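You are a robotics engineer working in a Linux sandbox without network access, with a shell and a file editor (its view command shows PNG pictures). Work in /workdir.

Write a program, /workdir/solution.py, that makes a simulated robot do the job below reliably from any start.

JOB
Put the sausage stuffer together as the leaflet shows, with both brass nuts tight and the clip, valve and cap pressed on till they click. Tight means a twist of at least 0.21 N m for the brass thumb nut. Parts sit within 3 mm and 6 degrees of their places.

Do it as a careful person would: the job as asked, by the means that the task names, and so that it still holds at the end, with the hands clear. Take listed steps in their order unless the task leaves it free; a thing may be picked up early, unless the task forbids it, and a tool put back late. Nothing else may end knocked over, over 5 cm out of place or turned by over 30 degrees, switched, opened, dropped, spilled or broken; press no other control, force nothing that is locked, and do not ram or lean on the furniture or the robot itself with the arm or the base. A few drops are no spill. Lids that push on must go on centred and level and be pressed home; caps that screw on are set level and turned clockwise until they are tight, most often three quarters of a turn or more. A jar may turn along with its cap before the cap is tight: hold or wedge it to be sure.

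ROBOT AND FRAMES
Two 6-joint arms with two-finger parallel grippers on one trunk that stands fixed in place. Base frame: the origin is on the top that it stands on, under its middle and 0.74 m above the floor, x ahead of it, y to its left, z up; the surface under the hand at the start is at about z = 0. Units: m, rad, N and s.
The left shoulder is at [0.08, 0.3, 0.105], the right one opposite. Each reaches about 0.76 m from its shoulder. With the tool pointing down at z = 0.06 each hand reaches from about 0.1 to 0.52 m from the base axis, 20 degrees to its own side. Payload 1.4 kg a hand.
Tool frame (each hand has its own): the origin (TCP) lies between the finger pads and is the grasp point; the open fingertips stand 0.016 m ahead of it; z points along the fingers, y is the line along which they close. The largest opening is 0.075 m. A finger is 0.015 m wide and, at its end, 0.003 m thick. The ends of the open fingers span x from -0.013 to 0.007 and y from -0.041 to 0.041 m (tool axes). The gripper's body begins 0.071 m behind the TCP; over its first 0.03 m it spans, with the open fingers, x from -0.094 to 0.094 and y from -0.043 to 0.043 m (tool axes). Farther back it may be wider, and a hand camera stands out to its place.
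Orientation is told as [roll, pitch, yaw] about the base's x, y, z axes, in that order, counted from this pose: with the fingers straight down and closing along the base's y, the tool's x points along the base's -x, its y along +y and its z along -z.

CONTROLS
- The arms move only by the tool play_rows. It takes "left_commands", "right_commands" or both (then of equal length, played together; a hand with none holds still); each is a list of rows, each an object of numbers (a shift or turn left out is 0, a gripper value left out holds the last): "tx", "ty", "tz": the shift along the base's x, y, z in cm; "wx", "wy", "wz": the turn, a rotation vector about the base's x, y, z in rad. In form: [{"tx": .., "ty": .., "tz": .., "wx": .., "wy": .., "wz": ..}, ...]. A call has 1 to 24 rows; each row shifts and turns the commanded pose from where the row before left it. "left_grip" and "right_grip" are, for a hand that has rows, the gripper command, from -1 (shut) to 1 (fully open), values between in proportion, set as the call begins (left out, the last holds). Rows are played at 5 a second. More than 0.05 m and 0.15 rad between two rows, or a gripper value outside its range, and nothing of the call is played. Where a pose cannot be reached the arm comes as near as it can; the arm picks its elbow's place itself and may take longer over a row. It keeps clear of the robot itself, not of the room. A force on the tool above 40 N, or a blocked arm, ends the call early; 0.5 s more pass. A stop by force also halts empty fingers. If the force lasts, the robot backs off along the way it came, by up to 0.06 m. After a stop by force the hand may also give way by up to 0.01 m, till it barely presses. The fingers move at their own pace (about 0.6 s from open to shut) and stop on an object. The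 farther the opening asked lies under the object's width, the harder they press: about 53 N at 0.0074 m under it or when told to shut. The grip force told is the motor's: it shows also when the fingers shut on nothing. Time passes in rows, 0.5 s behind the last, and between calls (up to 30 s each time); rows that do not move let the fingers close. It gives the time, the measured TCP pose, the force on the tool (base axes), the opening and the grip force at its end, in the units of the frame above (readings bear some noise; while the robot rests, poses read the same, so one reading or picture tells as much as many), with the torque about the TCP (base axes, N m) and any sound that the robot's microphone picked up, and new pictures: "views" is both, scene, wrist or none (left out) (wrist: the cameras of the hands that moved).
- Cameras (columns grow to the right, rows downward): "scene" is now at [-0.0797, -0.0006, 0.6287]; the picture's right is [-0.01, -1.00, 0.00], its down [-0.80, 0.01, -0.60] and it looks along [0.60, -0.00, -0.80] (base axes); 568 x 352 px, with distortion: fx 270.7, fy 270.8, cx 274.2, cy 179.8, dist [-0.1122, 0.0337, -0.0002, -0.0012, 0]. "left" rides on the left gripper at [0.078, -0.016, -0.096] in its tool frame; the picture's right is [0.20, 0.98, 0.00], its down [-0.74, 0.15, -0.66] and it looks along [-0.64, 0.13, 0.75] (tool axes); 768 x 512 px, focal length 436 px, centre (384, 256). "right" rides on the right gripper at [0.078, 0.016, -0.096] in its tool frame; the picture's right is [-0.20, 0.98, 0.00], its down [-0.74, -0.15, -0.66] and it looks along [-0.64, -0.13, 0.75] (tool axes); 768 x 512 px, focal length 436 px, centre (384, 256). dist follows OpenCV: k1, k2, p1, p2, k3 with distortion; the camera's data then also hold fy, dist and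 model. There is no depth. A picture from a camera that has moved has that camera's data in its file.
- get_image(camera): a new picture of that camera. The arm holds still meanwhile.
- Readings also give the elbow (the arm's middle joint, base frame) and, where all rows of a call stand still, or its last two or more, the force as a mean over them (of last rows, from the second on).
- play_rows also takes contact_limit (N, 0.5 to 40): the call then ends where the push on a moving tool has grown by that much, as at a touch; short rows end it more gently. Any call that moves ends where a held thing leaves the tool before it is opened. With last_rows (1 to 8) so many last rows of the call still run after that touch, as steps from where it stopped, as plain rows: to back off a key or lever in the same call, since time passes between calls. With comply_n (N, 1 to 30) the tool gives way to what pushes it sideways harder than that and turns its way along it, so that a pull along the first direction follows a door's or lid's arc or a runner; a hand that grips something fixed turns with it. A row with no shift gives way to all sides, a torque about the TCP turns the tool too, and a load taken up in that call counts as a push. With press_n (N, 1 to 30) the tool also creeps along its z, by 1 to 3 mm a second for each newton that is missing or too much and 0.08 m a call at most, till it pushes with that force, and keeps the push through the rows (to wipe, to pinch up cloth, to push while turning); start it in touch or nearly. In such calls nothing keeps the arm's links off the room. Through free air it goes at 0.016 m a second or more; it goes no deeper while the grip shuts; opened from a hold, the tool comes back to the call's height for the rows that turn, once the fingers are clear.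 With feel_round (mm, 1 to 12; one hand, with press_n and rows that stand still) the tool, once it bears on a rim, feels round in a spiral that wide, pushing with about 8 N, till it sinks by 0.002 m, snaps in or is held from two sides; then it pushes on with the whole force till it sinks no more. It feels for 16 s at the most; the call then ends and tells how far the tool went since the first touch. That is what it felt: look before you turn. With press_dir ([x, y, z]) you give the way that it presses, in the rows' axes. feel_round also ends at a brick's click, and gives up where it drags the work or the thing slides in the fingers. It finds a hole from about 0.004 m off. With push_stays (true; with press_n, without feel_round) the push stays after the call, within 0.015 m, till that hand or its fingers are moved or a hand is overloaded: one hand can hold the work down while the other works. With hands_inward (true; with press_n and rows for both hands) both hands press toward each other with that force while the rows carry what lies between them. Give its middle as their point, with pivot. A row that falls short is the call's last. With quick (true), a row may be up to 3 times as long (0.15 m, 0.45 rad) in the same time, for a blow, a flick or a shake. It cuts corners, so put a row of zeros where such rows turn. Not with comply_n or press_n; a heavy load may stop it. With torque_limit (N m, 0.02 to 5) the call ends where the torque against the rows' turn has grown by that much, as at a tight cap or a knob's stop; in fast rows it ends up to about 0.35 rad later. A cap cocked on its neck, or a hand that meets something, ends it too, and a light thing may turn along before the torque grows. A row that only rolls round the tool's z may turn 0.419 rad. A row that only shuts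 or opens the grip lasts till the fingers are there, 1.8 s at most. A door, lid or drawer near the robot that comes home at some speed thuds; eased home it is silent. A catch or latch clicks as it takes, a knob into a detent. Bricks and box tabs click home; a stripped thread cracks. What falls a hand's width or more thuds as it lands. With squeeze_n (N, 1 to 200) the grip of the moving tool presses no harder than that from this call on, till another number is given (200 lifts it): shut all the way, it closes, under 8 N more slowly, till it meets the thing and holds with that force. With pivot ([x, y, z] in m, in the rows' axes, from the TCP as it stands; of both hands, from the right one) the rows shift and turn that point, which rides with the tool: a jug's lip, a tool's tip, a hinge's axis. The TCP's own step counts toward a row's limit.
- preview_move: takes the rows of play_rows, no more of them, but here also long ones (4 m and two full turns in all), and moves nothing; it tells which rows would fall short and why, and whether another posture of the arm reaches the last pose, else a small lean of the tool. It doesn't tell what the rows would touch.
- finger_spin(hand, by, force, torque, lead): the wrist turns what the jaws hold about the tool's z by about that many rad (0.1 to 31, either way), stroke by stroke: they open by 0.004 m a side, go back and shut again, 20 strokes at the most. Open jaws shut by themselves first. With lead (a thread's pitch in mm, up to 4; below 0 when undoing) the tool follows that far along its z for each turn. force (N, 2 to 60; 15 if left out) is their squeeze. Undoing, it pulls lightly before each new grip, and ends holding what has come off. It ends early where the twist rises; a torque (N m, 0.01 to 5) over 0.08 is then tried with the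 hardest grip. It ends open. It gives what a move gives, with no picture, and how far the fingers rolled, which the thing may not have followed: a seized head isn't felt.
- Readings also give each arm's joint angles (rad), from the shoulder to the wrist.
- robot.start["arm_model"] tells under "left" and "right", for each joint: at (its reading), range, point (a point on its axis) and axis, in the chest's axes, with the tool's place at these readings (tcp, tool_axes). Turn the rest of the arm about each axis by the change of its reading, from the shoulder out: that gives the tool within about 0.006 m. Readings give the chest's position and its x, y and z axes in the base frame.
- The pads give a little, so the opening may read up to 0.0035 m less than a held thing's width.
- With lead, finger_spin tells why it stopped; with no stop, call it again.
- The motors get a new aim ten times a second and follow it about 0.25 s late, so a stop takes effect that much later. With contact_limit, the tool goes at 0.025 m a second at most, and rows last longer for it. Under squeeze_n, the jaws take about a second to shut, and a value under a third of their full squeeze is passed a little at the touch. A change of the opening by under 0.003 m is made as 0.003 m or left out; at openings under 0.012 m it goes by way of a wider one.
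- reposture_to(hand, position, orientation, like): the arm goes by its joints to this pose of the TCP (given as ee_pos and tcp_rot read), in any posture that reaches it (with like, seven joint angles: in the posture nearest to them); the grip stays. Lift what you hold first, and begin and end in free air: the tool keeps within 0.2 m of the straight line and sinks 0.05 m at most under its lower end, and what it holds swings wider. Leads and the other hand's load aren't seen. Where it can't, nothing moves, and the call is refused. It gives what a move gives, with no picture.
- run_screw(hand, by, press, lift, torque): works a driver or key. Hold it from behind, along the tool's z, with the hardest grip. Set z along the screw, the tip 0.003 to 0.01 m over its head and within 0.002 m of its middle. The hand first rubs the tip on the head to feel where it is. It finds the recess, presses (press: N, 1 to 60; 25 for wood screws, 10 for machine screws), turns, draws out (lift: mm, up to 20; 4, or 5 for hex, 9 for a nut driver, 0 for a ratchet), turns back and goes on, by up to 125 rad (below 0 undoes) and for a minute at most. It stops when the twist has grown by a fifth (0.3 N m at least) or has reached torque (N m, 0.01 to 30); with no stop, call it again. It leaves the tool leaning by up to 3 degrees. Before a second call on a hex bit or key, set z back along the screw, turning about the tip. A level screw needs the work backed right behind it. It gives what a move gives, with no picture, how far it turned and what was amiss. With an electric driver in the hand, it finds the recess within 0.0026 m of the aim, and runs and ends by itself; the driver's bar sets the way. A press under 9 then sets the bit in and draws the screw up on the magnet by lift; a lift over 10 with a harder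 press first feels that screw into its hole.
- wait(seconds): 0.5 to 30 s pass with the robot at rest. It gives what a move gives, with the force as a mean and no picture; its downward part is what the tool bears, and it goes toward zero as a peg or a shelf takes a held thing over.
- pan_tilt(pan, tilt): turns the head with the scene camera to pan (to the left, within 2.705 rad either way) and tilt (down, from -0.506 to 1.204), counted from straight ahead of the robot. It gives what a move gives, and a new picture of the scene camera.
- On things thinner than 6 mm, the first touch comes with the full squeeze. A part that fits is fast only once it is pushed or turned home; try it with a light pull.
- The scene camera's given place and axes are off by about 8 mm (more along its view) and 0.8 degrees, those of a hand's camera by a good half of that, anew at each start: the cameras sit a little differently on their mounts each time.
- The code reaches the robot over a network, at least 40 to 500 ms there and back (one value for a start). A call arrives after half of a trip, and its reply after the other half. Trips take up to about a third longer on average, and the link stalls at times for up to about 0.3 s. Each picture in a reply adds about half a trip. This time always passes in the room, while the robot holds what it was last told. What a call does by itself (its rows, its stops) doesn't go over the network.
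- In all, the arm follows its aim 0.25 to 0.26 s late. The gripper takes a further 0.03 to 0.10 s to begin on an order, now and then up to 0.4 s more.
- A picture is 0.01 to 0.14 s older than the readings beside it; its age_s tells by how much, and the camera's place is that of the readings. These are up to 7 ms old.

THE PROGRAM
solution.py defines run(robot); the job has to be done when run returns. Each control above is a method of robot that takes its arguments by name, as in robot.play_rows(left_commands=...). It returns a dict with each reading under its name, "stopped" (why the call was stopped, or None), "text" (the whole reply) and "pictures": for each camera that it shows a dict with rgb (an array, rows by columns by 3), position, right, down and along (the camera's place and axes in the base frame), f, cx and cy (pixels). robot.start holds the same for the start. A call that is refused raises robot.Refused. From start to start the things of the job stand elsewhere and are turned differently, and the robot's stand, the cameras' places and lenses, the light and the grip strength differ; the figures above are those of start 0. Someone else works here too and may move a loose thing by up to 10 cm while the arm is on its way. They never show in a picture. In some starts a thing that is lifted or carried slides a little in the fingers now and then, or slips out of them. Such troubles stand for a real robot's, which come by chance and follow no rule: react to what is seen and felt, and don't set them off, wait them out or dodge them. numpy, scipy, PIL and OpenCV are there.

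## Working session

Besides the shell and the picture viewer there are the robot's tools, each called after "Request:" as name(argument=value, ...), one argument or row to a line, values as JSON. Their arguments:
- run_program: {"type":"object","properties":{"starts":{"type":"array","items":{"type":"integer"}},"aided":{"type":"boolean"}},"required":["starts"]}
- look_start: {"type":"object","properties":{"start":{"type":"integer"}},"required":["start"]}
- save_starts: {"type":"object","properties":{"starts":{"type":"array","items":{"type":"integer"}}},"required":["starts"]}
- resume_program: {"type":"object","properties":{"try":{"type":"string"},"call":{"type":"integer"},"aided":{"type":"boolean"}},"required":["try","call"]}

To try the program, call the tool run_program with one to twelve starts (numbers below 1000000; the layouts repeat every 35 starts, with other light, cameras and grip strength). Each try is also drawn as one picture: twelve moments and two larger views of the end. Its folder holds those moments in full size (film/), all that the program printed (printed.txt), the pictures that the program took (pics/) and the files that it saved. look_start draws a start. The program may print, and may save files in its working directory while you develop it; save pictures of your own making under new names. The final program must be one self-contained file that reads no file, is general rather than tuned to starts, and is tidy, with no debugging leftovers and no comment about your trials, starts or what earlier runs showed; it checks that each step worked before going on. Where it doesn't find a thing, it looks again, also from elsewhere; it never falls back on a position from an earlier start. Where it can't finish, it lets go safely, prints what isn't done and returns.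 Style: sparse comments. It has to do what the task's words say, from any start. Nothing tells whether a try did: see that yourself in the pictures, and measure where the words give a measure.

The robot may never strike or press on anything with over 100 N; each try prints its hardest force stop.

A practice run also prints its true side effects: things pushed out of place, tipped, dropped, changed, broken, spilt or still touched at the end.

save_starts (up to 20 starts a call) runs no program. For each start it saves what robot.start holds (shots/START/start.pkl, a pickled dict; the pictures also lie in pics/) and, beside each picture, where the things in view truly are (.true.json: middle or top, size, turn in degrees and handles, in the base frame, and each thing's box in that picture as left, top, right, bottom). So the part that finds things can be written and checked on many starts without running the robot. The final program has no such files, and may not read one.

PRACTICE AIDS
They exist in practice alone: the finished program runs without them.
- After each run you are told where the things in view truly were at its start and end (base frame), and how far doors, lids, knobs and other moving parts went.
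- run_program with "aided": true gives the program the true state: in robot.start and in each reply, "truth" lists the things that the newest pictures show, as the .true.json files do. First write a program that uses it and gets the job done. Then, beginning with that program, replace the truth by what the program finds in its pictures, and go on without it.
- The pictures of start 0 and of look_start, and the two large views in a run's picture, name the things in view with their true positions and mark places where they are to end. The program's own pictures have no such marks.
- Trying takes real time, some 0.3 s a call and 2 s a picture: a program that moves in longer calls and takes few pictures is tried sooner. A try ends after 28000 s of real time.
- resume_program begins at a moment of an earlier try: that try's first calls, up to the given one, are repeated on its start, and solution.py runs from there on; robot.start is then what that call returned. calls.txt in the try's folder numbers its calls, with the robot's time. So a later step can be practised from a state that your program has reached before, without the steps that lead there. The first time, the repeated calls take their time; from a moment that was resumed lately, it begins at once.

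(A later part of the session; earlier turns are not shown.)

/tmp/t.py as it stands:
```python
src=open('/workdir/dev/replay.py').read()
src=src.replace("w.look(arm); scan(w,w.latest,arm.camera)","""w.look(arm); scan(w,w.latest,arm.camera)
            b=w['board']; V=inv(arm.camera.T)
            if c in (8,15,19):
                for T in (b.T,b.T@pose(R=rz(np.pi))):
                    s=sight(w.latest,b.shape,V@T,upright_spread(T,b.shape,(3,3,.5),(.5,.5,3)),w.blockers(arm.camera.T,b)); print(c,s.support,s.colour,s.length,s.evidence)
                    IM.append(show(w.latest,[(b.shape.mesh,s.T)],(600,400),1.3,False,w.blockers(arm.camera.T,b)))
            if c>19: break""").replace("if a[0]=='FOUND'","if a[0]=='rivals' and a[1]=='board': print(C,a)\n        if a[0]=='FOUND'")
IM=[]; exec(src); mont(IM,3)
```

```bash
cd /workdir && cat src/k_steps.py && cat src/m_handle.py
```

```text
# ---------------------------------------------------------------- the leaflet

class Step:
    """A part's seat on its parent, how far out of it the two first meet (mm) and the push that sends it home (N)."""

    def __init__(self, name, body, parent, seat, entry, push=0, way_out=EZ, clicks=False, aside=0, bearing=8,
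                 askew=5.5):
        self.name, self.body, self.parent, self.push, self.clicks = name, body, parent, push, clicks
        self.local, self.entry, self.way_out = pose(np.multiply(seat, MM)), entry * MM, way_out
        self.nose, self.tried, self.clicked = way_out * (body.shape.mesh.vertices @ way_out).min(), False, False
        self.forward, self.bearing, self.askew, body.step = aside * MM, bearing, askew * DEG, self

    @property
    def seat(self):
        return self.parent.T @ self.local

    @property
    def out(self):
        return self.parent.T[:3, :3] @ self.way_out

    @property
    def aside(self):
        """How far to the front the part is first aimed, where a step in the seat guides it back."""
        return -self.forward * self.seat[:3, 1]

    @property
    def rise(self):
        return self.out * (self.entry + 0.012)

    @property
    def height(self):
        return (self.body.T - self.seat)[:3, 3] @ self.out

    @property
    def turn(self):
        """Of the turns that leave the part alike, the one that it has on its seat."""
        alike = self.body.shape.alike
        return alike[np.einsum('nij,ij->n', alike[:, :3, :3], (inv(self.seat) @ self.body.T)[:3, :3]).argmax()]

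    def error(self):
        """How far the part is from its seat, as a twist in the seat's axes."""
        twist = twist_between(self.seat, self.body.T @ inv(self.turn))
        twist[5] *= not self.body.shape.round
        return twist

    @property
    def dip(self):
        return min(self.entry - 1.5 * MM, 4 * MM)

    @property
    def in_line(self):
        error = self.error() * (1, 0.4 if self.parent.kind == 'piston' else 1, 1, 1, 1, self.body.kind != 'piston')
        return norm(np.cross(error[:3], self.way_out)) < 5 * MM and norm(error[3:]) < 15 * DEG

    @property
    def engaged(self):
        return self.in_line and -6 * MM < self.height < self.entry - 0.6 * self.dip

    @property
    def captive(self):
        """Whether the part is far enough in to stay there when it is let go."""
        return self.engaged and (self.entry < 0.02 or self.height < self.entry - 0.01)

    def lock(self):
        """Takes in that the part has clicked onto its seat."""
        self.body.put(self.parent.guess() @ (self.local @ self.turn), spread(0.3, 0.7), self.parent)
        self.body.known = self.body.locked = True

    def seated(self):
        error = self.error()
        return (norm(np.cross(error[:3], self.way_out)) < 2.5 * MM and self.height < min(2.5 * MM, self.entry / 3)
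                and norm(error[3:]) < self.askew)


def leaflet_steps(world):
    frame, barrel, piston, yoke, rod = (world[kind] for kind in ('frame', 'barrel', 'piston', 'yoke', 'rod'))
    nuts = [body for body in world.bodies if body.kind == 'nut']
    return [Step('drip pan', world['pan'], frame, (0, -115, 14), 3.2, askew=2),
            Step('barrel', barrel, frame, (0, 0, 14), 12),
            Step('horn', world['horn'], barrel, (0, -46, 23.3), 34, aside=1.5, bearing=6),
            Step('clip', world['clip'], barrel, (0, -48.5, 32.2), 8.9, 32, clicks=True),
            Step('piston', piston, barrel, (0, 0, 73), 22, 12, askew=3),
            Step('valve', world['valve'], piston, VENT, 4.8, 32, clicks=True),
            Step('yoke', yoke, frame, (0, 0, 143.8), 27.2),
            Step('first nut', nuts[0], frame, (-70, 0, 153.6), 17.7),
            Step('second nut', nuts[1], frame, (70, 0, 153.6), 17.7),
            Step('rod', rod, yoke, (0, 0, -44.5), 89.5),
            Step('cap', world['cap'], rod, (0, 0, 119), 10.5, 32, clicks=True),
            Step('crank', world['crank'], yoke, (16, -43.9, 28.2), 24, way_out=-EY)]


# ---------------------------------------------------------------- handling parts

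GENTLY = dict(contact_limit=12)


def travel(world, arm, goal, then=(), **options):
    """Takes a hand to a pose, provided that the robot will let it go on from there as planned."""
    for _ in range(4):
        path = plan_path(world, arm, goal)
        if arm.allowed(path) and (not len(then) or arm.allowed(path[::-1][::len(path) // 16 + 1][::-1] + list(then))):
            stopped = arm.cruise(path, **options)
            world.other(arm).crowded.clear()
            if stopped:
                arm.crowded.append(arm.angles)
                raise Trouble(f'the {arm.name} arm was stopped on its way: {stopped}')
            return
        if world.clearance(arm, np.array([goal, *then]), arm.width, ignore=world.bodies).min() < -5 * MM:
            break
    world.mishaps.append(then[0] if len(then) else goal)
    raise Trouble(f'the {arm.name} arm would meet the robot')


def park(world, arm):
    if norm(arm.angles - PARKED) > 0.2:
        travel(world, arm, forward(arm.side, PARKED))


def marks_of(body):
    points = body.shape.cloud
    return apply(body.T, points[np.linspace(0, len(points) - 1, 16).astype(int)])


def go_and_see(world, arm, marks, distance, **wishes):
    """Brings an arm's camera to where it shows the marks; False if there is no such place."""
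    for _ in range(3):
        view = plan_view(world, arm, marks, distance, **wishes)
        if view is None:
            break
        try:
            travel(world, arm, view)
            return True
        except Trouble:
            note('no view', __import__('sys').exc_info()[1])
            arm.crowded.append(inverse(arm.side, view))
    return False


def line_up(world, body, hold, centre):
    """Takes in that the pads have centred a part and turned its faces flat against them."""
    arm, site, across = hold.arm, hold.site, body.local[1, :3]
    rows, misses, widths = [np.r_[across, np.cross(centre, across)]], [-apply(body.local, centre)[1]], [0.3 * MM]
    for direction, half in ((np.cross(site.axis, EZ), site.half_length), (EZ, site.half_height)):
        if half > 2 and body.kind != 'horn' and not site.rough:
            direction = hold.turn[:3, :3] @ direction
            rows.append(np.r_[0, 0, 0, np.cross(direction, across)])
            misses.append(-direction @ across)
            widths.append(1.2 * DEG)
    rows = np.array(rows) / np.array(widths)[:, None]
    world.belief.absorb(arm.calibration.guess().inverse() @ body.guess(), rows.T @ rows,
                        rows.T @ np.divide(misses, widths))


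def take_hold(world, body, hold):
    """Makes a part ride with the hand that has closed on it."""
    arm, centre = hold.arm, apply(hold.turn, np.multiply(hold.site.centre, MM))
    body.origin, body.rivals = body.T if body.parent is None else body.origin, []
    body.put(body.guess(), 0, arm.calibration)
    lever = adjoint(pose(centre, inv(body.local)[:3, :3]))
    body.loosen(lever @ (spread(2, 15) if hold.site.rough else spread((0.5, 2, 0.5), (3, 1.5, 3))) @ lever.T)
    line_up(world, body, hold, centre)
    arm.held, arm.grasped, arm.held_width = body, centre, arm.width
    arm.changed_load()


def check_held(world, arm, shift=1.0, turn=2.5):
    """Looks at the part in a hand, allowing for it having slid between the pads."""
    if arm.empty:
        raise Trouble(f'the {arm.held.kind} has slipped out')
    arm.held.loosen(arm.sliding(shift, turn))
    world.look(arm, arm.held)


def approach_gap(world, arm, tool, opening):
    way = np.array([backed(tool, d) for d in (0, 0.006, 0.012, 0.02, 0.035)])
    return world.clearance(arm, way, opening).min() + world.daring


def best_opening(world, arm, tool, width):
    """The opening that leaves most room on both sides of the fingers."""
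    openings = np.minimum(width + np.array([NARROW, 0.01, 0.014, 0.02, 0.028]), FULL_OPENING)
    return max(openings, key=lambda jaws: min(approach_gap(world, arm, tool, jaws), 7 * MM) - 0.02 * jaws)


def reach_round(world, body, hold, onward):
    """Puts the open fingers round a part, correcting the aim from ever closer looks."""
    arm, planned = hold.arm, body.T @ hold.tool
    park(world, world.other(arm))
    opening = best_opening(world, arm, planned, hold.site.width * MM)
    travel(world, arm, backed(planned, APPROACH), [planned, shifted(planned, onward)], **arm.jaws(opening))
    for distance in (NEAR, 0.012):
        body.loosen(body.upright_spread((0.7, 0.7, 0.1), (0.1, 0.1, 1)))
        if body not in world.look(arm, body):
            raise Missing(body)
        if distance == NEAR and body.parent is None:
            Finder(world, world.latest, arm.camera).review(body)
        goal = body.T @ hold.tool
        note('pick', body.kind, twist_between(planned, goal), 'opening', opening / MM)
        if (norm(goal[:3, 3] - planned[:3, 3]) > 10 * MM or norm(twist_between(planned, goal)[3:]) > 15 * DEG
                or approach_gap(world, arm, goal, opening) < 0.3 * MM or reach_cost(arm, goal[None], 1) == np.inf):
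            raise Trouble(f'the {body.kind} lies otherwise than planned for')
        arm.settle(backed(goal, distance), within=distance / 8, tries=2, **({} if distance == NEAR else GENTLY))
    arm.glide(goal, 0.004, **GENTLY)
    arm.settle(goal, within=1.3 * MM, tries=2, **GENTLY)
    note('at grasp', arm.miss(goal, np.zeros(3)) @ goal[:3, :3] / MM)
    if norm(arm.miss(goal, np.zeros(3))) > 3 * MM:
        world.mishaps.append(goal)
        raise Trouble(f'the fingers did not get round the {body.kind}')
    return opening


def grasp(world, body, hold, onward):
    arm, opening = hold.arm, reach_round(world, body, hold, onward)
    arm.grip(0)
    note('width', arm.width / MM, hold.site.width)
    least = 5 if hold.site.rough else max(hold.site.width - 4.5, 1)
    if not least < arm.width / MM < hold.site.width + 2.5:
        arm.grip(opening)
        raise Trouble(f'the fingers did not close on the {body.kind}')
    take_hold(world, body, hold)


def pick(world, body, hold):
    arm, lift = hold.arm, lift_for(world, body)
    grasp(world, body, hold, lift)
    stopped = arm.glide(shifted(arm.T, lift), 0.006)
    if stopped:
        raise Trouble(f'the {body.kind} did not come up: {stopped}')
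    check_held(world, arm, 0.5, 2)


def best_place(world, arm, rise, *choices):
    """The best pose to put the held part at, from the first of some sets of poses that has any."""
    grip = Grip(inv(arm.held.local)[None], np.array([arm.width]), np.zeros(1))
    for places in (all_alike(arm.held, places) for places in choices):
        row = cheapest(Holds(world, arm, arm.held, grip, places, rise, False))[2]
        if row is not None:
            return places[row]
    raise Trouble(f'the {arm.held.kind} cannot be put there as it is held')


def let_go(world, arm, parent=None):
    """Opens a hand as far as there is room and draws it back."""
    body = arm.held
    body.put(body.guess(), body.upright_spread(0.6, 1.2), parent)
    arm.held = None
    way = np.array([backed(arm.T, d) for d in (0, 0.012, 0.04)])
    openings = np.minimum(arm.width + np.array([0.016, 0.011, 0.007, 0.0045]), FULL_OPENING)
    roomy = [jaws for jaws in openings if world.clearance(arm, way, jaws, ignore=(body,)).min() > 1.5 * MM]
    arm.grip(roomy[0] if roomy else openings[-1])
    arm.changed_load()
    arm.retreat(way[2], 0.004)


def put_down(world, arm, *choices):
    """Stands the held part on the best of some free places."""
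    park(world, world.other(arm))
    body, T = arm.held, best_place(world, arm, 0.03 * EZ, *choices)
    world.mishaps.append(T @ inv(body.local))
    travel(world, arm, shifted(T, 0.03 * EZ) @ inv(body.local))
    check_held(world, arm)
    arm.settle(shifted(T, 0.008 * EZ) @ inv(body.local), within=2 * MM, tries=2, **GENTLY)
    for _ in range(3):
        arm.glide(shifted(T, -0.001 * EZ) @ inv(body.local), 0.003, contact_limit=8)
        note('put down', (body.T - T)[:3, 3] / MM)
        if (abs(body.middle - apply(T, body.shape.mesh.centre)) < (0.01, 0.01, 0.003)).all():
            break
        check_held(world, arm, 2, 4)
    else:
        if body.middle[2] - apply(T, body.shape.mesh.centre)[2] > 0.008:
            raise Trouble(f'something is in the way of the {body.kind}')
    world.mishaps.pop()
    let_go(world, arm)
    rest_on_table(world, body)
    if body not in world.look(arm, body):
        raise Missing(body)


def rest_on_table(world, body):
    """Takes in that a part has settled on the table in the nearest of its resting poses."""
    up = body.T[2, :3]
    ways = [rest @ turn for rest in body.shape.rests for turn in body.shape.alike]
    rest = max(ways, key=lambda T: T[2, :3] @ up)
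    if body.shape.round and abs(rest[2, 2]) < 0.9:
        rest = rest @ pose(R=rz(swing(up * (1, 1, 0), rest[2, :3])[2]))
    fall = swing(body.T[:3, :3] @ rest[2, :3], EZ)
    level, board = turned(body.T, fall, body.middle), world['board']
    on_board = board.known and (abs(apply(inv(board.T), body.middle)) < board.shape.corners.max(0))[:2].all()
    level[2, 3] = rest[2, 3] + 0.01 * (on_board and level[2, 3] - rest[2, 3] > 0.006)
    body.loosen(body.upright_spread((1.5, 1.5, 1), 3) * (1 + norm(fall) / (12 * DEG)) ** 2)
    world.belief.tie(body.guess(), level, body.upright_spread((300, 300, 0.3), (0.4, 0.4, 300)))


def watch(world, arm, step, way):
    """Brings the other hand's camera to where it shows a seat from the side, clear of a hand's way."""
    observer, mouth = world.other(arm), apply(step.seat, step.nose) + step.entry * step.out
    marks = np.r_[marks_of(step.body)[::2], mouth + 0.012 * ALL_ROUND[::3, 0]]
    for berth in (0.045, 0.08):
        if not go_and_see(world, observer, marks, 0.22, unlike=[mouth - arm.camera.T[:3, 3]], subject=step.body,
                          others=[arm.T, *way], berth=berth):
            break
        if arm.allowed(way):
            return True
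        arm.crowded.clear()
    park(world, observer)
    return False


def withdraw(arm, step):
    arm.retreat(shifted(arm.T, max(step.entry + 0.01 - step.height, 0) * step.out), 0.003, contact_limit=15)


class Insertion:
    """Guides a held part onto its seat, watched by both hands' cameras."""

    def __init__(self, world, arm, step):
        self.world, self.arm, self.step, self.body = world, arm, step, step.body
        self.turn = step.turn if step.engaged else inv(step.seat) @ best_place(world, arm, step.rise, step.seat)
        self.watched = False

    def goal(self, height, aside=0):
        return shifted(self.step.seat @ self.turn, height * self.step.out + aside) @ inv(self.body.local)

    @property
    def nose(self):
        return apply(self.body.local @ inv(self.turn), self.step.nose)

    @property
    def home(self):
        if self.step.clicks:
            return self.step.clicked or self.step.seated()
        return self.step.in_line and self.step.height < (12 if self.body.kind == 'nut' else 5) * MM

    def look(self):
        if self.arm.held and self.arm.empty:
            raise Trouble(f'the {self.body.kind} has slipped out')
        cameras = (self.arm, self.world.other(self.arm))[:1 + self.watched]
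        focus = self.body, self.step.parent, *self.world.riders(self.body)
        seen = [self.body in self.world.look(arm, *focus) for arm in cameras]
        note('look', self.step.name, self.step.error())
        return any(seen)

    def unsettle(self):
        for base in self.world.known:
            if self.step.parent.rides_on(base):
                base.loosen(base.upright_spread((0.2, 0.2, 0.03), (0.05, 0.05, 3 if base.kind == 'piston' else 0.3)))

    def touched(self):
        """Looks again, allowing for the arm, the part and the work having given way."""
        self.arm.calibration.bend()
        self.body.loosen(self.arm.sliding(0.3, 1))
        self.unsettle()
        self.look()

    def check_hold(self):
        world, arm, tools = self.world, self.arm, np.array([self.goal(0), self.goal(max(self.step.height, 0))])
        gap = world.clearance(arm, tools, arm.width, others=[forward(-arm.side, PARKED)], taper=30).min()
        if gap < -2.5 * MM or arm.calibration.room(inverse(arm.side, tools)).min() < -0.05:
            raise Trouble(f'the {self.body.kind} has moved too far in the fingers')

    def hover(self):
        """Brings the part well above its seat, as it may have slid on the way, and the other camera beside it."""
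        world, arm, step = self.world, self.arm, self.step
        way = [self.goal(0), backed(self.goal(0), 0.04)]
        if not step.engaged:
            tops = np.array([self.goal(step.entry + height) for height in (0.03, 0.02, 0.012)])
            park(world, world.other(arm))
            roomy = (reach_cost(arm, tops[:, None]) < 1) & (world.clearance(arm, tops, arm.width) > 5 * MM)
            travel(world, arm, tops[np.argmax(roomy | (False, False, True))], way)
        check_held(world, arm)
        self.watched = watch(world, arm, step, way)
        self.look()

    def coax(self, strokes, centre=0):
        """Rubs the nose in a widening spiral over what it has met, till it sinks."""
        arm, step, effort = self.arm, self.step, 3
        sunk = min(step.height, step.entry) - 0.6 * step.dip - 1.5 * MM
        for k in range(strokes):
            goal = self.goal(step.height, centre + 0.17 * MM * k * rot(0.8 * k * step.out) @ step.seat[:3, 0])
            miss = arm.miss(goal, self.nose)
            pull = effort * miss / max(norm(miss), 1 * MM)
            stopped = arm.lean(arm.calibration.reading_for(goal) + arm.bias, pull - step.bearing * step.out, self.nose)
            note('   rub', k, miss @ step.seat[:3, :3] / MM, effort, step.error(), arm.force @ step.seat[:3, :3])
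            if stopped or step.clicked or step.height < sunk:
                break
            effort = np.clip(effort + np.clip(1.5 * arm.miss(goal, self.nose) @ unit(miss) / MM - 0.5, -2, 1.5), 0, 9)
        arm.relax()
        self.touched()
        note('coaxed', k, step.error())

    def enter(self):
        """Lines the part up and lowers it a little way in, feeling for the opening if it misses."""
        arm, step = self.arm, self.step
        for attempt in range(3):
            arm.settle(self.goal(step.entry + 0.007, step.aside), self.nose, 2 * MM, 2, **GENTLY)
            if not self.look():
                self.body.loosen(arm.sliding(4, 8))
                if not self.look():
                    raise Trouble(f'the {self.body.kind} does not show in the hand')
            self.check_hold()
            arm.glide(self.goal(step.entry + 0.003, step.aside), 0.002, **GENTLY)
            self.look()
            arm.glide(self.goal(step.entry - step.dip - 2 * MM, step.aside / 3), 0.0015, contact_limit=7)
            self.touched()
            note('probe', 'in by', (step.entry - step.height) / MM)
            if not (step.engaged or step.clicked):
                self.coax(22 if attempt else 12)
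            if self.body.kind == 'valve' and step.in_line and step.height < step.entry - 0.3 * MM:
                self.press()
            if step.engaged or step.clicked:
                return
        raise Trouble(f'the {self.body.kind} does not go in')

    def slide(self):
        """Pushes the part lightly toward its seat, coaxing it past what stops it on the way."""
        arm, step, stalls = self.arm, self.step, 0
        while not step.clicked:
            before = step.height
            arm.glide(self.goal(-1.5 * MM), 0.003, contact_limit=10)
            self.touched()
            note('slid', step.height / MM)
            if self.body.kind == 'nut' or (step.height < 6 * MM if step.push else step.seated()):
                break
            if step.height > before - 2 * MM:
                stalls += 1
                if stalls > (3 if step.height > 8 * MM and self.body.kind != 'horn' else 1) or not step.engaged:
                    break
                self.check_hold()
                self.coax(20, -arm.miss(self.goal(step.height), self.nose) * (stalls == 2))

    def press(self):
        """Pushes harder and harder, up to the step's force or a click."""
        arm, step, base = self.arm, self.step, self.arm.aim
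        if step.clicked or not step.push:
            return
        for force in np.arange(6, 1.4 * step.push, 5):
            stopped = arm.lean(base, -force * step.out, self.nose)
            note('pressed', force, arm.force, step.error())
            if stopped or step.clicked or arm.force @ step.out > step.push:
                break
        arm.relax()
        self.touched()

    def drive(self):
        """Takes the part as far in as it goes; one that stays stuck in spite of a new grip is started afresh."""
        step = self.step
        if step.engaged:
            self.slide()
            self.press()
            if self.home:
                return
            withdraw(self.arm, step)
        self.enter()
        self.slide()
        self.press()
        if not (self.home or step.captive):
            raise Trouble(f'the {self.body.kind} jams')

    def run(self):
        """Gives whether the part is seen, or was heard, to be on its seat once the hand has let go."""
        world, step = self.world, self.step
        self.hover()
        step.tried = True
        try:
            self.drive()
        except Trouble:
            world.mishaps.append(self.goal(0))
            if not (step.clicked or step.captive):
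                withdraw(self.arm, step)
            raise
        let_go(world, self.arm, step.parent)
        self.body.loosen(self.body.upright_spread((0.5, 0.5, 2), 1))
        if step.clicked:
            step.lock()
        self.unsettle()
        if not self.look() and not step.clicked:
            raise Missing(self.body)
        return step.clicked if step.clicks else step.seated()


class Screwing:
    """Turns a nut down its post in strokes about the upright, with the hand leaning as it has to."""

    TURNS = rz(-np.arange(48) * 7.5 * DEG)
    OPENING, SQUEEZE, DRAG, TIGHT = 0.038, 18, 0.17, 0.33

    def __init__(self, world, step):
        self.world, self.step, self.nut = world, step, step.body
        self.arm, self.tools = self.longest_stroke()
        note('stroke', self.arm.name, len(self.tools), self.tools[0, 2, 2])

    def on_axis(self, height):
        return shifted(self.step.seat, height * self.step.out)

    def longest_stroke(self):
        """The arm and the tool poses, in the seat's frame, of the best clockwise stroke."""
        world, grasps, options = self.world, grasps_of(self.nut.shape, False), []
        lowest = placed_balls(grasps.poses, hand_balls(30))[..., 2].min(1)
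        usable = (lowest > 3 * MM) & (grasps.costs < 1.6) & (grasps.poses[:, 2, 2] < -0.3)
        for arm, k in itertools.product(world.arms, np.flatnonzero(usable)):
            tools = pose(R=self.TURNS) @ grasps.poses[k]
            placed, parked = self.on_axis(0) @ tools, [forward(-arm.side, PARKED)]
            room = arm.calibration.room(inverse(arm.side, np.stack([placed, shifted(placed, 0.012 * EZ)]))).min(0)
            good = (room > 0.1 - 20 * world.daring) & (mishap_cost(world, placed) < 1.5 + 1000 * world.daring)
            if good.any():
                good[good] = world.clearance(arm, placed[good], self.OPENING, ignore=[self.nut], others=parked,
                                             taper=30) > 2 * MM - world.daring / 2
            runs = ndimage.label(np.tile(good, 2))[0]
            run = np.flatnonzero(runs == np.bincount(runs, good.tolist() * 2).argmax())[:24] % len(tools)
            if runs.any() and len(run) > 3:
                options.append((len(run) - 2.5 * grasps.costs[k], arm, tools[run]))
        if not options:
            world.dare()
            raise Trouble('there is no room to turn the nut')
        return max(options, key=lambda option: option[0])[1:]

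    def progress(self, tools):
        return np.argmin([norm(twist_between(self.arm.T, T)[3:]) for T in tools])

    def swing_to(self, index):
        """Takes the open fingers round the nut to a pose of the stroke."""
        arm, tools = self.arm, self.on_axis(max(self.step.height, 0)) @ self.tools
        way = np.linspace(self.progress(tools), index, abs(self.progress(tools) - index) + 1).astype(int)
        if arm.follow(shifted(tools[way], 1 * MM * EZ), wait=2, rest=1, **arm.jaws(self.OPENING)):
            raise Trouble('the hand was stopped on its way round the nut')
        if norm(arm.miss(tools[index], np.zeros(3))) > 2.5 * MM:
            arm.settle(tools[index], within=2 * MM, tries=2)

    def take(self, squeeze):
        """Grips the nut at the start of a stroke and gives the stroke's poses."""
        self.swing_to(0)
        self.arm.grip(0, squeeze)
        if abs(self.arm.width - 0.0275) > 3 * MM:
            raise Trouble('the fingers did not close on the nut')
        return self.on_axis(max(self.step.height, 0) - 0.5 * MM) @ self.tools

    def twist(self, tools):
        """Turns through some poses and gives the twist that is left standing; None if the turn was cut short."""
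        stopped = self.arm.follow(tools, free=False, rest=3)
        note('turned', self.progress(self.on_axis(0) @ self.tools), 'torque', self.arm.torque, 'force', self.arm.force, 'width', self.arm.width / MM)
        return None if stopped else self.arm.torque @ self.step.out

    def measure(self):
        self.nut.loosen(spread((0.1, 0.1, 1), 0.1))
        self.arm.calibration.bend()
        self.world.look(self.arm, self.nut, self.step.parent)
        note('look', self.step.error(), [t['centre'] + [t['yaw']] for t in DEV['reply'].get('truth', []) if 'nut' in t['name']])

    def run_down(self):
        """Turns with a light grip, which slips when the nut has landed."""
        for count in range(int(12 * len(self.TURNS) / len(self.tools))):
            twist = self.twist(self.take(self.SQUEEZE))
            dragging = twist is None or twist > self.DRAG
            if dragging or count % 2:
                self.measure()
            if self.step.height < (3 if dragging else 1) * MM:
                return
        raise Trouble('the nut does not run down its thread')

    def tighten(self):
        """Turns with the full grip, bit by bit, and lets go while the twist stands."""
        for _ in range(int(3 * len(self.TURNS) / len(self.tools))):
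            tools, firm = self.take(200), 0
            for k in range(1, len(tools), 3):
                twist = self.twist(tools[k:k + 3])
                if twist is None:
                    break
                firm = firm + 1 if twist > self.TIGHT else 0
                if firm == 2:
                    self.arm.grip(self.OPENING)
                    return
        raise Trouble('the nut does not get tight')

    def run(self):
        world, arm, step = self.world, self.arm, self.step
        door = arm.calibration.room(inverse(arm.side, backed(step.seat @ self.tools, APPROACH))).argmax()
        self.nut.put(step.parent.guess() @ shifted(step.local, step.height * EZ), spread(0.5, 0.5), step.parent)
        reach_round(world, self.nut, Hold(arm, self.tools[door], self.nut.shape.sites[0], np.eye(4)), 0 * EZ)
        try:
            self.run_down()
            self.tighten()
        finally:
            self.swing_to(door)
            arm.glide(backed(arm.T, 0.04), 0.006)
        self.measure()
        return step.seated()
```

```bash
cd /workdir && cat src/n_job.py && cat dev/runs.py && cat dev/l.sh dev/t.py
```

```text
# ---------------------------------------------------------------- the job

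ATTEMPTS = 20


def overlook(world, data=None, leniency=0):
    """Checks with the head's camera what has been moved, and looks for the big things."""
    picture = Picture(data or world.call('get_image', camera='scene')['pictures']['scene'])
    world.head.balance(picture)
    for body in world.known:
        if world.vacated(picture, world.head, body):
            world.lose(body)
    scan(world, picture, world.head, leniency)


def look_about(world, arm, *focus, leniency=0):
    found = world.look(arm, *focus)
    for body in set(focus) - found:
        world.lose(body)
    scan(world, world.latest, arm.camera, leniency, found)


def visit(world, marks, distance, **wishes):
    """Shows some marks to the camera of the nearer arm, or else of the other one; gives that arm."""
    def effort(arm):
        return norm(marks.mean(0) - shoulder(arm.side)) + 0.1 * (norm(arm.angles - PARKED) < 0.2)

    for arm in sorted(world.arms, key=effort):
        park(world, world.other(arm))
        if go_and_see(world, arm, marks, distance, **wishes):
            return arm
    return None


def likeliest_spot(world):
    """Where on the table, of all that has not been seen well, a missing part most likely lies."""
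    frame, leaflet = world['frame'], world['leaflet']
    x, y = GROUND[..., 0], GROUND[..., 1] - world.midline
    likely = np.exp(-((x - 0.37) / 0.3) ** 4 - (y / 0.45) ** 4) * (x > 0.07) * (world.relief < TALL_HEIGHT)
    for side in (1, -1):
        likely[norm((GROUND - shoulder(side))[..., :2]) < 0.07] = 0
    for body, middle, size in ((frame, (0, -0.045), (0.09, 0.105)), (leaflet, (0, 0.15), (0.18, 0.15))):
        if body.known:
            likely[(abs(apply(inv(body.T), GROUND)[..., :2] - middle) < size).all(-1)] *= 0.03
    interest = ndimage.gaussian_filter(world.unseen * likely, 5) * (likely > 0.04)
    for body in world.bodies:
        bumps = [weight * np.exp(-(norm(GROUND - spot) / 0.06) ** 2) for spot, weight in body.glimpses
                 if not body.known and not any(other.covers(spot) for other in world.known)]
        interest += np.max([0 * likely, *bumps], 0) * np.sqrt(likely)
    for spot, _ in world.searched:
        interest *= 1 - 0.7 * np.exp(-(norm(GROUND - spot) / 0.09) ** 2)
    return GROUND.reshape(-1, 3)[interest.argmax()]


def search(world, leniency):
    dropped = any(body.step.tried and not body.known for body in world.parts[1:])
    at_work = dropped and world['frame'].known and len(world.searched) % 4 == 0
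    spot = apply(world['frame'].T, 0.1 * EZ) if at_work else likeliest_spot(world)
    before = [sight for place, sight in world.searched if norm(place - spot) < 0.1]
    arm = visit(world, spot + 0.06 * ALL_ROUND[::3, 0], 0.3, unlike=before[-2:])
    note('search', spot, arm and arm.name)
    if arm:
        look_about(world, arm, leniency=leniency)
    world.searched.append((spot, spot - arm.camera.T[:3, 3] if arm else -EZ))


def inspect(world, body, leniency=0):
    """Looks at a body from another side, to make plain where and how it lies."""
    body.inspections += 1
    arm = visit(world, marks_of(body), max(0.16 + body.shape.mesh.radius, world.floor + 0.1),
                unlike=body.sights[-4:], subject=body)
    note('inspect', body.kind, arm and arm.name)
    if arm:
        look_about(world, arm, body, leniency=leniency)


def explore(world, wanted, views):
    """Looks about until the wanted bodies have been found and all finds have been confirmed."""
    for count in range(views):
        doubtful = [body for body in world.known if body.doubtful and body.inspections < 3]
        missing, leniency = not all(body.known for body in wanted), np.clip(count / 10 - 1.5, 0, 1)
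        if missing and (not doubtful or count < 8 or count % 3 == 0):
            search(world, leniency)
        elif doubtful:
            inspect(world, min(doubtful, key=lambda body: min(norm(body.middle - a.T[:3, 3]) for a in world.arms)),
                    leniency)
        else:
            break


def anchor(world, arm):
    """Shows the frame to an arm's camera, which tells how far the arm is from its readings."""
    frame, tried = world['frame'], []
    park(world, world.other(arm))
    while frame.known and len(tried) < 4 and go_and_see(world, arm, marks_of(frame), 0.33, unlike=tried, subject=frame):
        tried.append(frame.middle - arm.camera.T[:3, 3])
        if world.measure(world.picture(arm), arm.camera, frame, False):
            look_about(world, arm)
            return


def first_look(world, pictures):
    for arm in world.arms:
        world.find_mount(arm, pictures[arm.name])
    overlook(world, pictures['scene'])


def survey(world):
    """Finds the frame, ties both arms to it and looks for the parts."""
    for arm in world.arms:
        park(world, arm)
    overlook(world)
    explore(world, [world['frame']], 0 if world['frame'].known else 12)
    for arm in world.arms:
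        anchor(world, arm)
    explore(world, world.parts, 45)
    return True


def cramped(world, arm):
    hand = arm.T[None], arm.width, arm.load
    return world.clearance(arm, *hand)[0] < 0.01 or world.altitude(*hand)[0] < 0.02


def set_aside(world, arm):
    """Puts the held part on the table, as gently as the hold on it allows."""
    body = arm.held
    if body.step.engaged:
        withdraw(arm, body.step)
    if cramped(world, arm):
        arm.retreat(shifted(arm.T, lift_for(world, body)), 0.005, **GENTLY)
    flat = resting_poses(body.shape, free_spots(world, body), body.shape.rests)
    flat = flat if body.kind in HOLDERS else np.r_[flat, [body.origin]]
    tilted = np.array([way for T in flat for way in ways_to_leave(body, T)])
    put_down(world, arm, flat, tilted, shifted(tilted, 0.015 * EZ), shifted(tilted, 0.04 * EZ))


def clear_hands(world):
    """Leaves both hands empty and off the work, whatever went wrong."""
    for arm in world.arms:
        body, step = arm.held, arm.held and arm.held.step
        if body and arm.empty:
            world.lose(body)
            arm.held = None
        elif body and (step.clicked or step.captive):
            let_go(world, arm, step.parent)
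        elif body:
            set_aside(world, arm)
        if cramped(world, arm):
            arm.retreat(backed(arm.T, 0.03), **GENTLY)


def insert(world, arm, step):
    """Seats the held part; a round one is tried from other sides before it is given up."""
    for again in (True, True, False):
        try:
            return Insertion(world, arm, step).run()
        except Trouble:
            note('TROUBLE in hand', __import__('sys').exc_info()[1])
            if not (again and step.body.shape.round and arm.held) or arm.empty or step.engaged:
                raise


def carry_out(world, step, move, nudge):
    arm = move.hold.arm
    if nudge:
        grasp(world, move.body, move.hold, 0 * EZ)
    else:
        pick(world, move.body, move.hold)
    if move.stopover is None:
        return insert(world, arm, step) and step.body.kind != 'nut'
    put_down(world, arm, move.stopover)
    return False


def advance(world, step):
    """Makes one move toward a step; gives whether the step is done."""
    if step.clicked:
        step.lock()
        return True
    overlook(world)
    explore(world, world.parts, 6)
    explore(world, (step.parent, step.body), 30)
    for body in (step.parent, step.body):
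        if not body.known:
            raise Trouble(f'the {body.kind} is nowhere to be seen')
    if step.body.kind == 'nut' and step.engaged:
        return Screwing(world, step).run()
    if step.tried and step.seated() and not step.clicks:
        step.body.put(step.body.guess(), 0, step.parent)
        return True
    nudge = plan_nudge(world, step.body, step.seat) if step.engaged else None
    move = nudge or plan_move(world, step.body, step.seat, step.rise)
    if move is None:
        if world.daring > 2 * MM:
            world.lose(step.body)
        world.dare()
        raise Trouble(f'there is no way to take the {step.name}')
    note('move', move.body.kind, move.hold.arm.name, move.stopover is not None, 'rough' * move.hold.site.rough)
    tool = move.body.T @ move.hold.tool
    try:
        return carry_out(world, step, move, nudge)
    except Trouble:
        world.mishaps.append(tool)
        raise


def persist(world, task, *subject):
    """Goes on with a task, from empty hands and through setbacks, until it says that it is done."""
    setback = None
    for _ in range(ATTEMPTS):
        try:
            clear_hands(world)
            if task(world, *subject):
                return
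        except (Trouble, np.linalg.LinAlgError) as trouble:
            note('TROUBLE', trouble)
            setback = trouble
            if isinstance(trouble, Missing):
                world.lose(trouble.body)
            for body in (step.body for step in subject):
                body.sights, body.inspections = body.sights[-1:], 0
    raise Trouble(setback or 'the part would not stay on its seat')


def do_step(world, step):
    world.step, world.daring, step.body.fitted = step, 0, False
    persist(world, advance, step)
    step.body.fitted = True


def sight_valve(world):
    """Finds how far the piston was turned or lifted while the valve was pressed in."""
    piston, valve, tried, found = world['piston'], world['valve'], [], set()
    piston.fitted = False
    piston.loosen(piston.upright_spread((0.2, 0.2, 0.7), (0.4, 0.4, 8)))
    while len(tried) < 3 and not {piston, valve} <= found:
        arm = visit(world, marks_of(valve), 0.18, unlike=tried, subject=valve)
        if arm is None:
            break
        found |= world.look(arm, piston, valve)
        tried.append(valve.middle - arm.camera.T[:3, 3])
    note('piston', piston.step.error())
    if len(tried) == 3 and piston not in found:
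        world.lose(piston)
    return True


def stand_back(world):
    for arm in world.arms:
        park(world, arm)
    return True


def assemble(world, steps):
    first_look(world, world.robot.start['pictures'])
    persist(world, survey)
    piston = world['piston']
    for step in steps:
        do_step(world, step)
        if step.parent is piston:
            persist(world, sight_valve)
            do_step(world, piston.step)


def run(robot):
    world = World(robot)
    steps = leaflet_steps(world)
    try:
        assemble(world, steps)
    except Trouble as trouble:
        print(f'Not done, as {trouble}:', ', '.join(step.name for step in steps if not step.body.fitted))
    try:
        persist(world, stand_back)
    except Trouble as trouble:
        print(f'The hands could not be cleared, as {trouble}')
exec(open('/workdir/dev/lib.py').read())
_h=open('/workdir/dev/hooks.py').read(); DEV={}
exec(_h[_h.index('def restore'):_h.index('_measure = World')])
def rundir(n):
    if '.' in n: return '/workdir/runs/%03d_start%s'%(int(n.split('.')[0]),n.split('.')[1])
    return glob.glob('/workdir/runs/%s*'%n)[0]
class Run:
    class Refused(Exception): pass
    def __init__(s,n):
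        s.d=rundir(n); s.log=pickle.load(open(s.d+'/log.pkl','rb')); s.k=0
        files=sorted(glob.glob(s.d+'/pics/*.png'),key=lambda f:int(os.path.basename(f).split('_')[0])); s.files={}
        by={}
        for f in files: by.setdefault(os.path.basename(f)[:-4].split('_')[1],[]).append((f,json.load(open(f[:-4]+'.json'))))
        for c,name,kw,r in s.log:
            for cam,p in r['pictures'].items():
                while by.get(cam):
                    f,j=by[cam].pop(0)
                    if abs(np.array(j['position'])-p['position']).max()<1e-6 and abs(np.array(j['along'])-p['along']).max()<1e-6: s.files[c,cam]=f; break
        s.byc={c:(name,kw,r) for c,name,kw,r in s.log}
        s.start=s.reply(0)
        if not s.start['pictures']: s.start['pictures']=pickle.load(open('/workdir/shots/0/start.pkl','rb'))['pictures']
        if os.path.exists(s.d+'/looks.pkl'): s.looks={l[0]:l for l in pickle.load(open(s.d+'/looks.pkl','rb'))}
    def reply(s,c):
        r=dict(s.byc[c][2]); r['pictures']={cam:dict(p,rgb=cv2.imread(s.files[c,cam])[...,::-1]) for cam,p in r['pictures'].items() if (c,cam) in s.files}; return r
    def __getattr__(s,name):
        if name not in ('play_rows','get_image','pan_tilt','wait'): raise AttributeError(name)
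        def call(**kw):
            s.k+=1; assert s.log[s.k][1]==name,(s.k,name); return s.reply(s.log[s.k][0])
        return call
    def world(s,c,after=True):
        """world, arm and picture of the look at call c"""
        _,name,focus,st0,st1,widths=s.looks[c]; w=World(s)
        restore(w,pickle.loads(pickle.dumps(dict(st1 if after else st0,P=st0['P'].astype(float)))))
        for a,x in zip(w.arms,widths): a.width=x
        arm=w.arms[name=='right']; pic=Picture(s.reply(c)['pictures'][name]); pic.table_tone=arm.camera.table_tone
        if not arm.held: pic.blank(pic.silhouette(hand_mesh(arm.gap_mm),inv(arm.camera.local)))
        w.focus=[w.bodies[i] for i in focus]
        return w,arm,pic
    def overlay(s,c,kinds=None,size=(700,470),full=False,plain=False,gain=1.3):
        w,arm,pic=s.world(c); V=inv(arm.camera.T)
        bs=[b for b in w.bodies if b.known and (b.kind in kinds if kinds else full or b in w.focus)]
        items=[(b.shape.mesh,V@b.T) for b in bs]; bl=w.blockers(arm.camera.T)
        box=(0,0,*pic.size) if full else None
        if not full:
            px=Edges(pic,*items[0],[]).pixels if not kinds else np.concatenate([Edges(pic,m,T,[]).pixels for b,(m,T) in zip(bs,items) if b.kind==kinds[0]])
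            if not kinds: px=Edges(pic,w.focus[0].shape.mesh,V@w.focus[0].T,[]).pixels
            box=(*(px.min(0)-25),*(px.max(0)+25)) if len(px) else None
        return show(pic,[] if plain else items,size,gain,False,bl,box)
def state(n,name='end',width=None):
    R=Run(n); w=World(R); restore(w,pickle.load(open(glob.glob(R.d+'/state_*%s.pkl'%name)[0],'rb')))
    c=int(os.path.basename(glob.glob(R.d+'/state_*%s.pkl'%name)[0]).split('_')[1])
    for k in range(c,-1,-1):
        if k in R.byc and 'left_width' in R.byc[k][2]: break
    for a in w.arms: a.width=R.byc[k][2][a.name+'_width']
    return R,w
#!/bin/bash
# l.sh RUN [from-pattern] [all]
if [[ $1 == *.* ]]; then f=$(printf /workdir/runs/%03d_start%s/log.txt ${1%.*} ${1#*.}); else f=$(ls -d /workdir/runs/$1*|head -1)/log.txt; fi
if [ -n "$3" ]; then cat $f; else grep -v "saw \|found \|^ *\^\|^ *~\|^    [a-zA-Z_]" $f; fi | sed -n "/${2:-.}/,\$p" | sed 's/File "solution.py", //' | cut -c1-170
"""t.py RUN : troubles and true end errors of each start of a run"""
exec(open('/workdir/dev/runs.py').read())
SEAT=dict(pan=((0,-115,14),),barrel=((0,0,14),),horn=((0,-46,37.3),),clip=((0,-48.5,46.2),),piston=((0,0,87),),valve=((24.4,0,105),),yoke=((0,0,143.8),),rod=((0,0,99.3),),cap=((0,0,218.3),),crank=((16,-43.9,172),),nut=((-70,0,153.6),(70,0,153.6)))
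for d in sorted(glob.glob('/workdir/runs/%03d_start*'%int(sys.argv[1])),key=lambda d:int(d.split('start')[1])):
    out=[]; step=''; last=None
    for l in open(d+'/log.txt'):
        if '=====' in l: step=l.split('=====')[1].strip()
        m=re.search(r'(#\d+) \d+s +(?:TROUBLE (.{0,42})|(LOST \w+)|reply: .*passed its limit (at \d+ N))',l)
        if m:
            t=next(g for g in m.groups()[1:] if g).replace('the ','')
            if t!=last: out.append('%s%s %s'%(step+':' if step else '',m[1],t)); step=''
            last=t
    tr={}
    for c,name,kw,r in pickle.load(open(d+'/log.pkl','rb')):
        for t in r.get('truth') or []:
            if t['name'] in TN: tr[t['name'],'nut' in t['name'] and tuple(np.round(np.array(t['centre'])/0.05))]=t
    err=[]
    if tr:
        F=truth_poses(tr['stuffer frame',False])[1][0]
        for t in tr.values():
            k=TN[t['name']]
            if k in SEAT:
                sh=shapes()[k]; T=inv(F)@truth_poses(t)[1][0]
                dist=min(norm(apply(T,sh.mesh.centre)-apply(pose(np.array(s)*MM),sh.mesh.centre)) for s in SEAT[k])/MM
                ang=sh.angle_between(T,np.eye(4))/DEG if not t['tilt'] else t['tilt']
                if dist<15 and (dist>2.2 or ang>3): err.append('%s %.1fmm %.0f°%s'%(k,dist,ang,'t'*bool(t['tilt'])))
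    print(d.split('start')[1],'|','; '.join(out),'||',', '.join(err))
```

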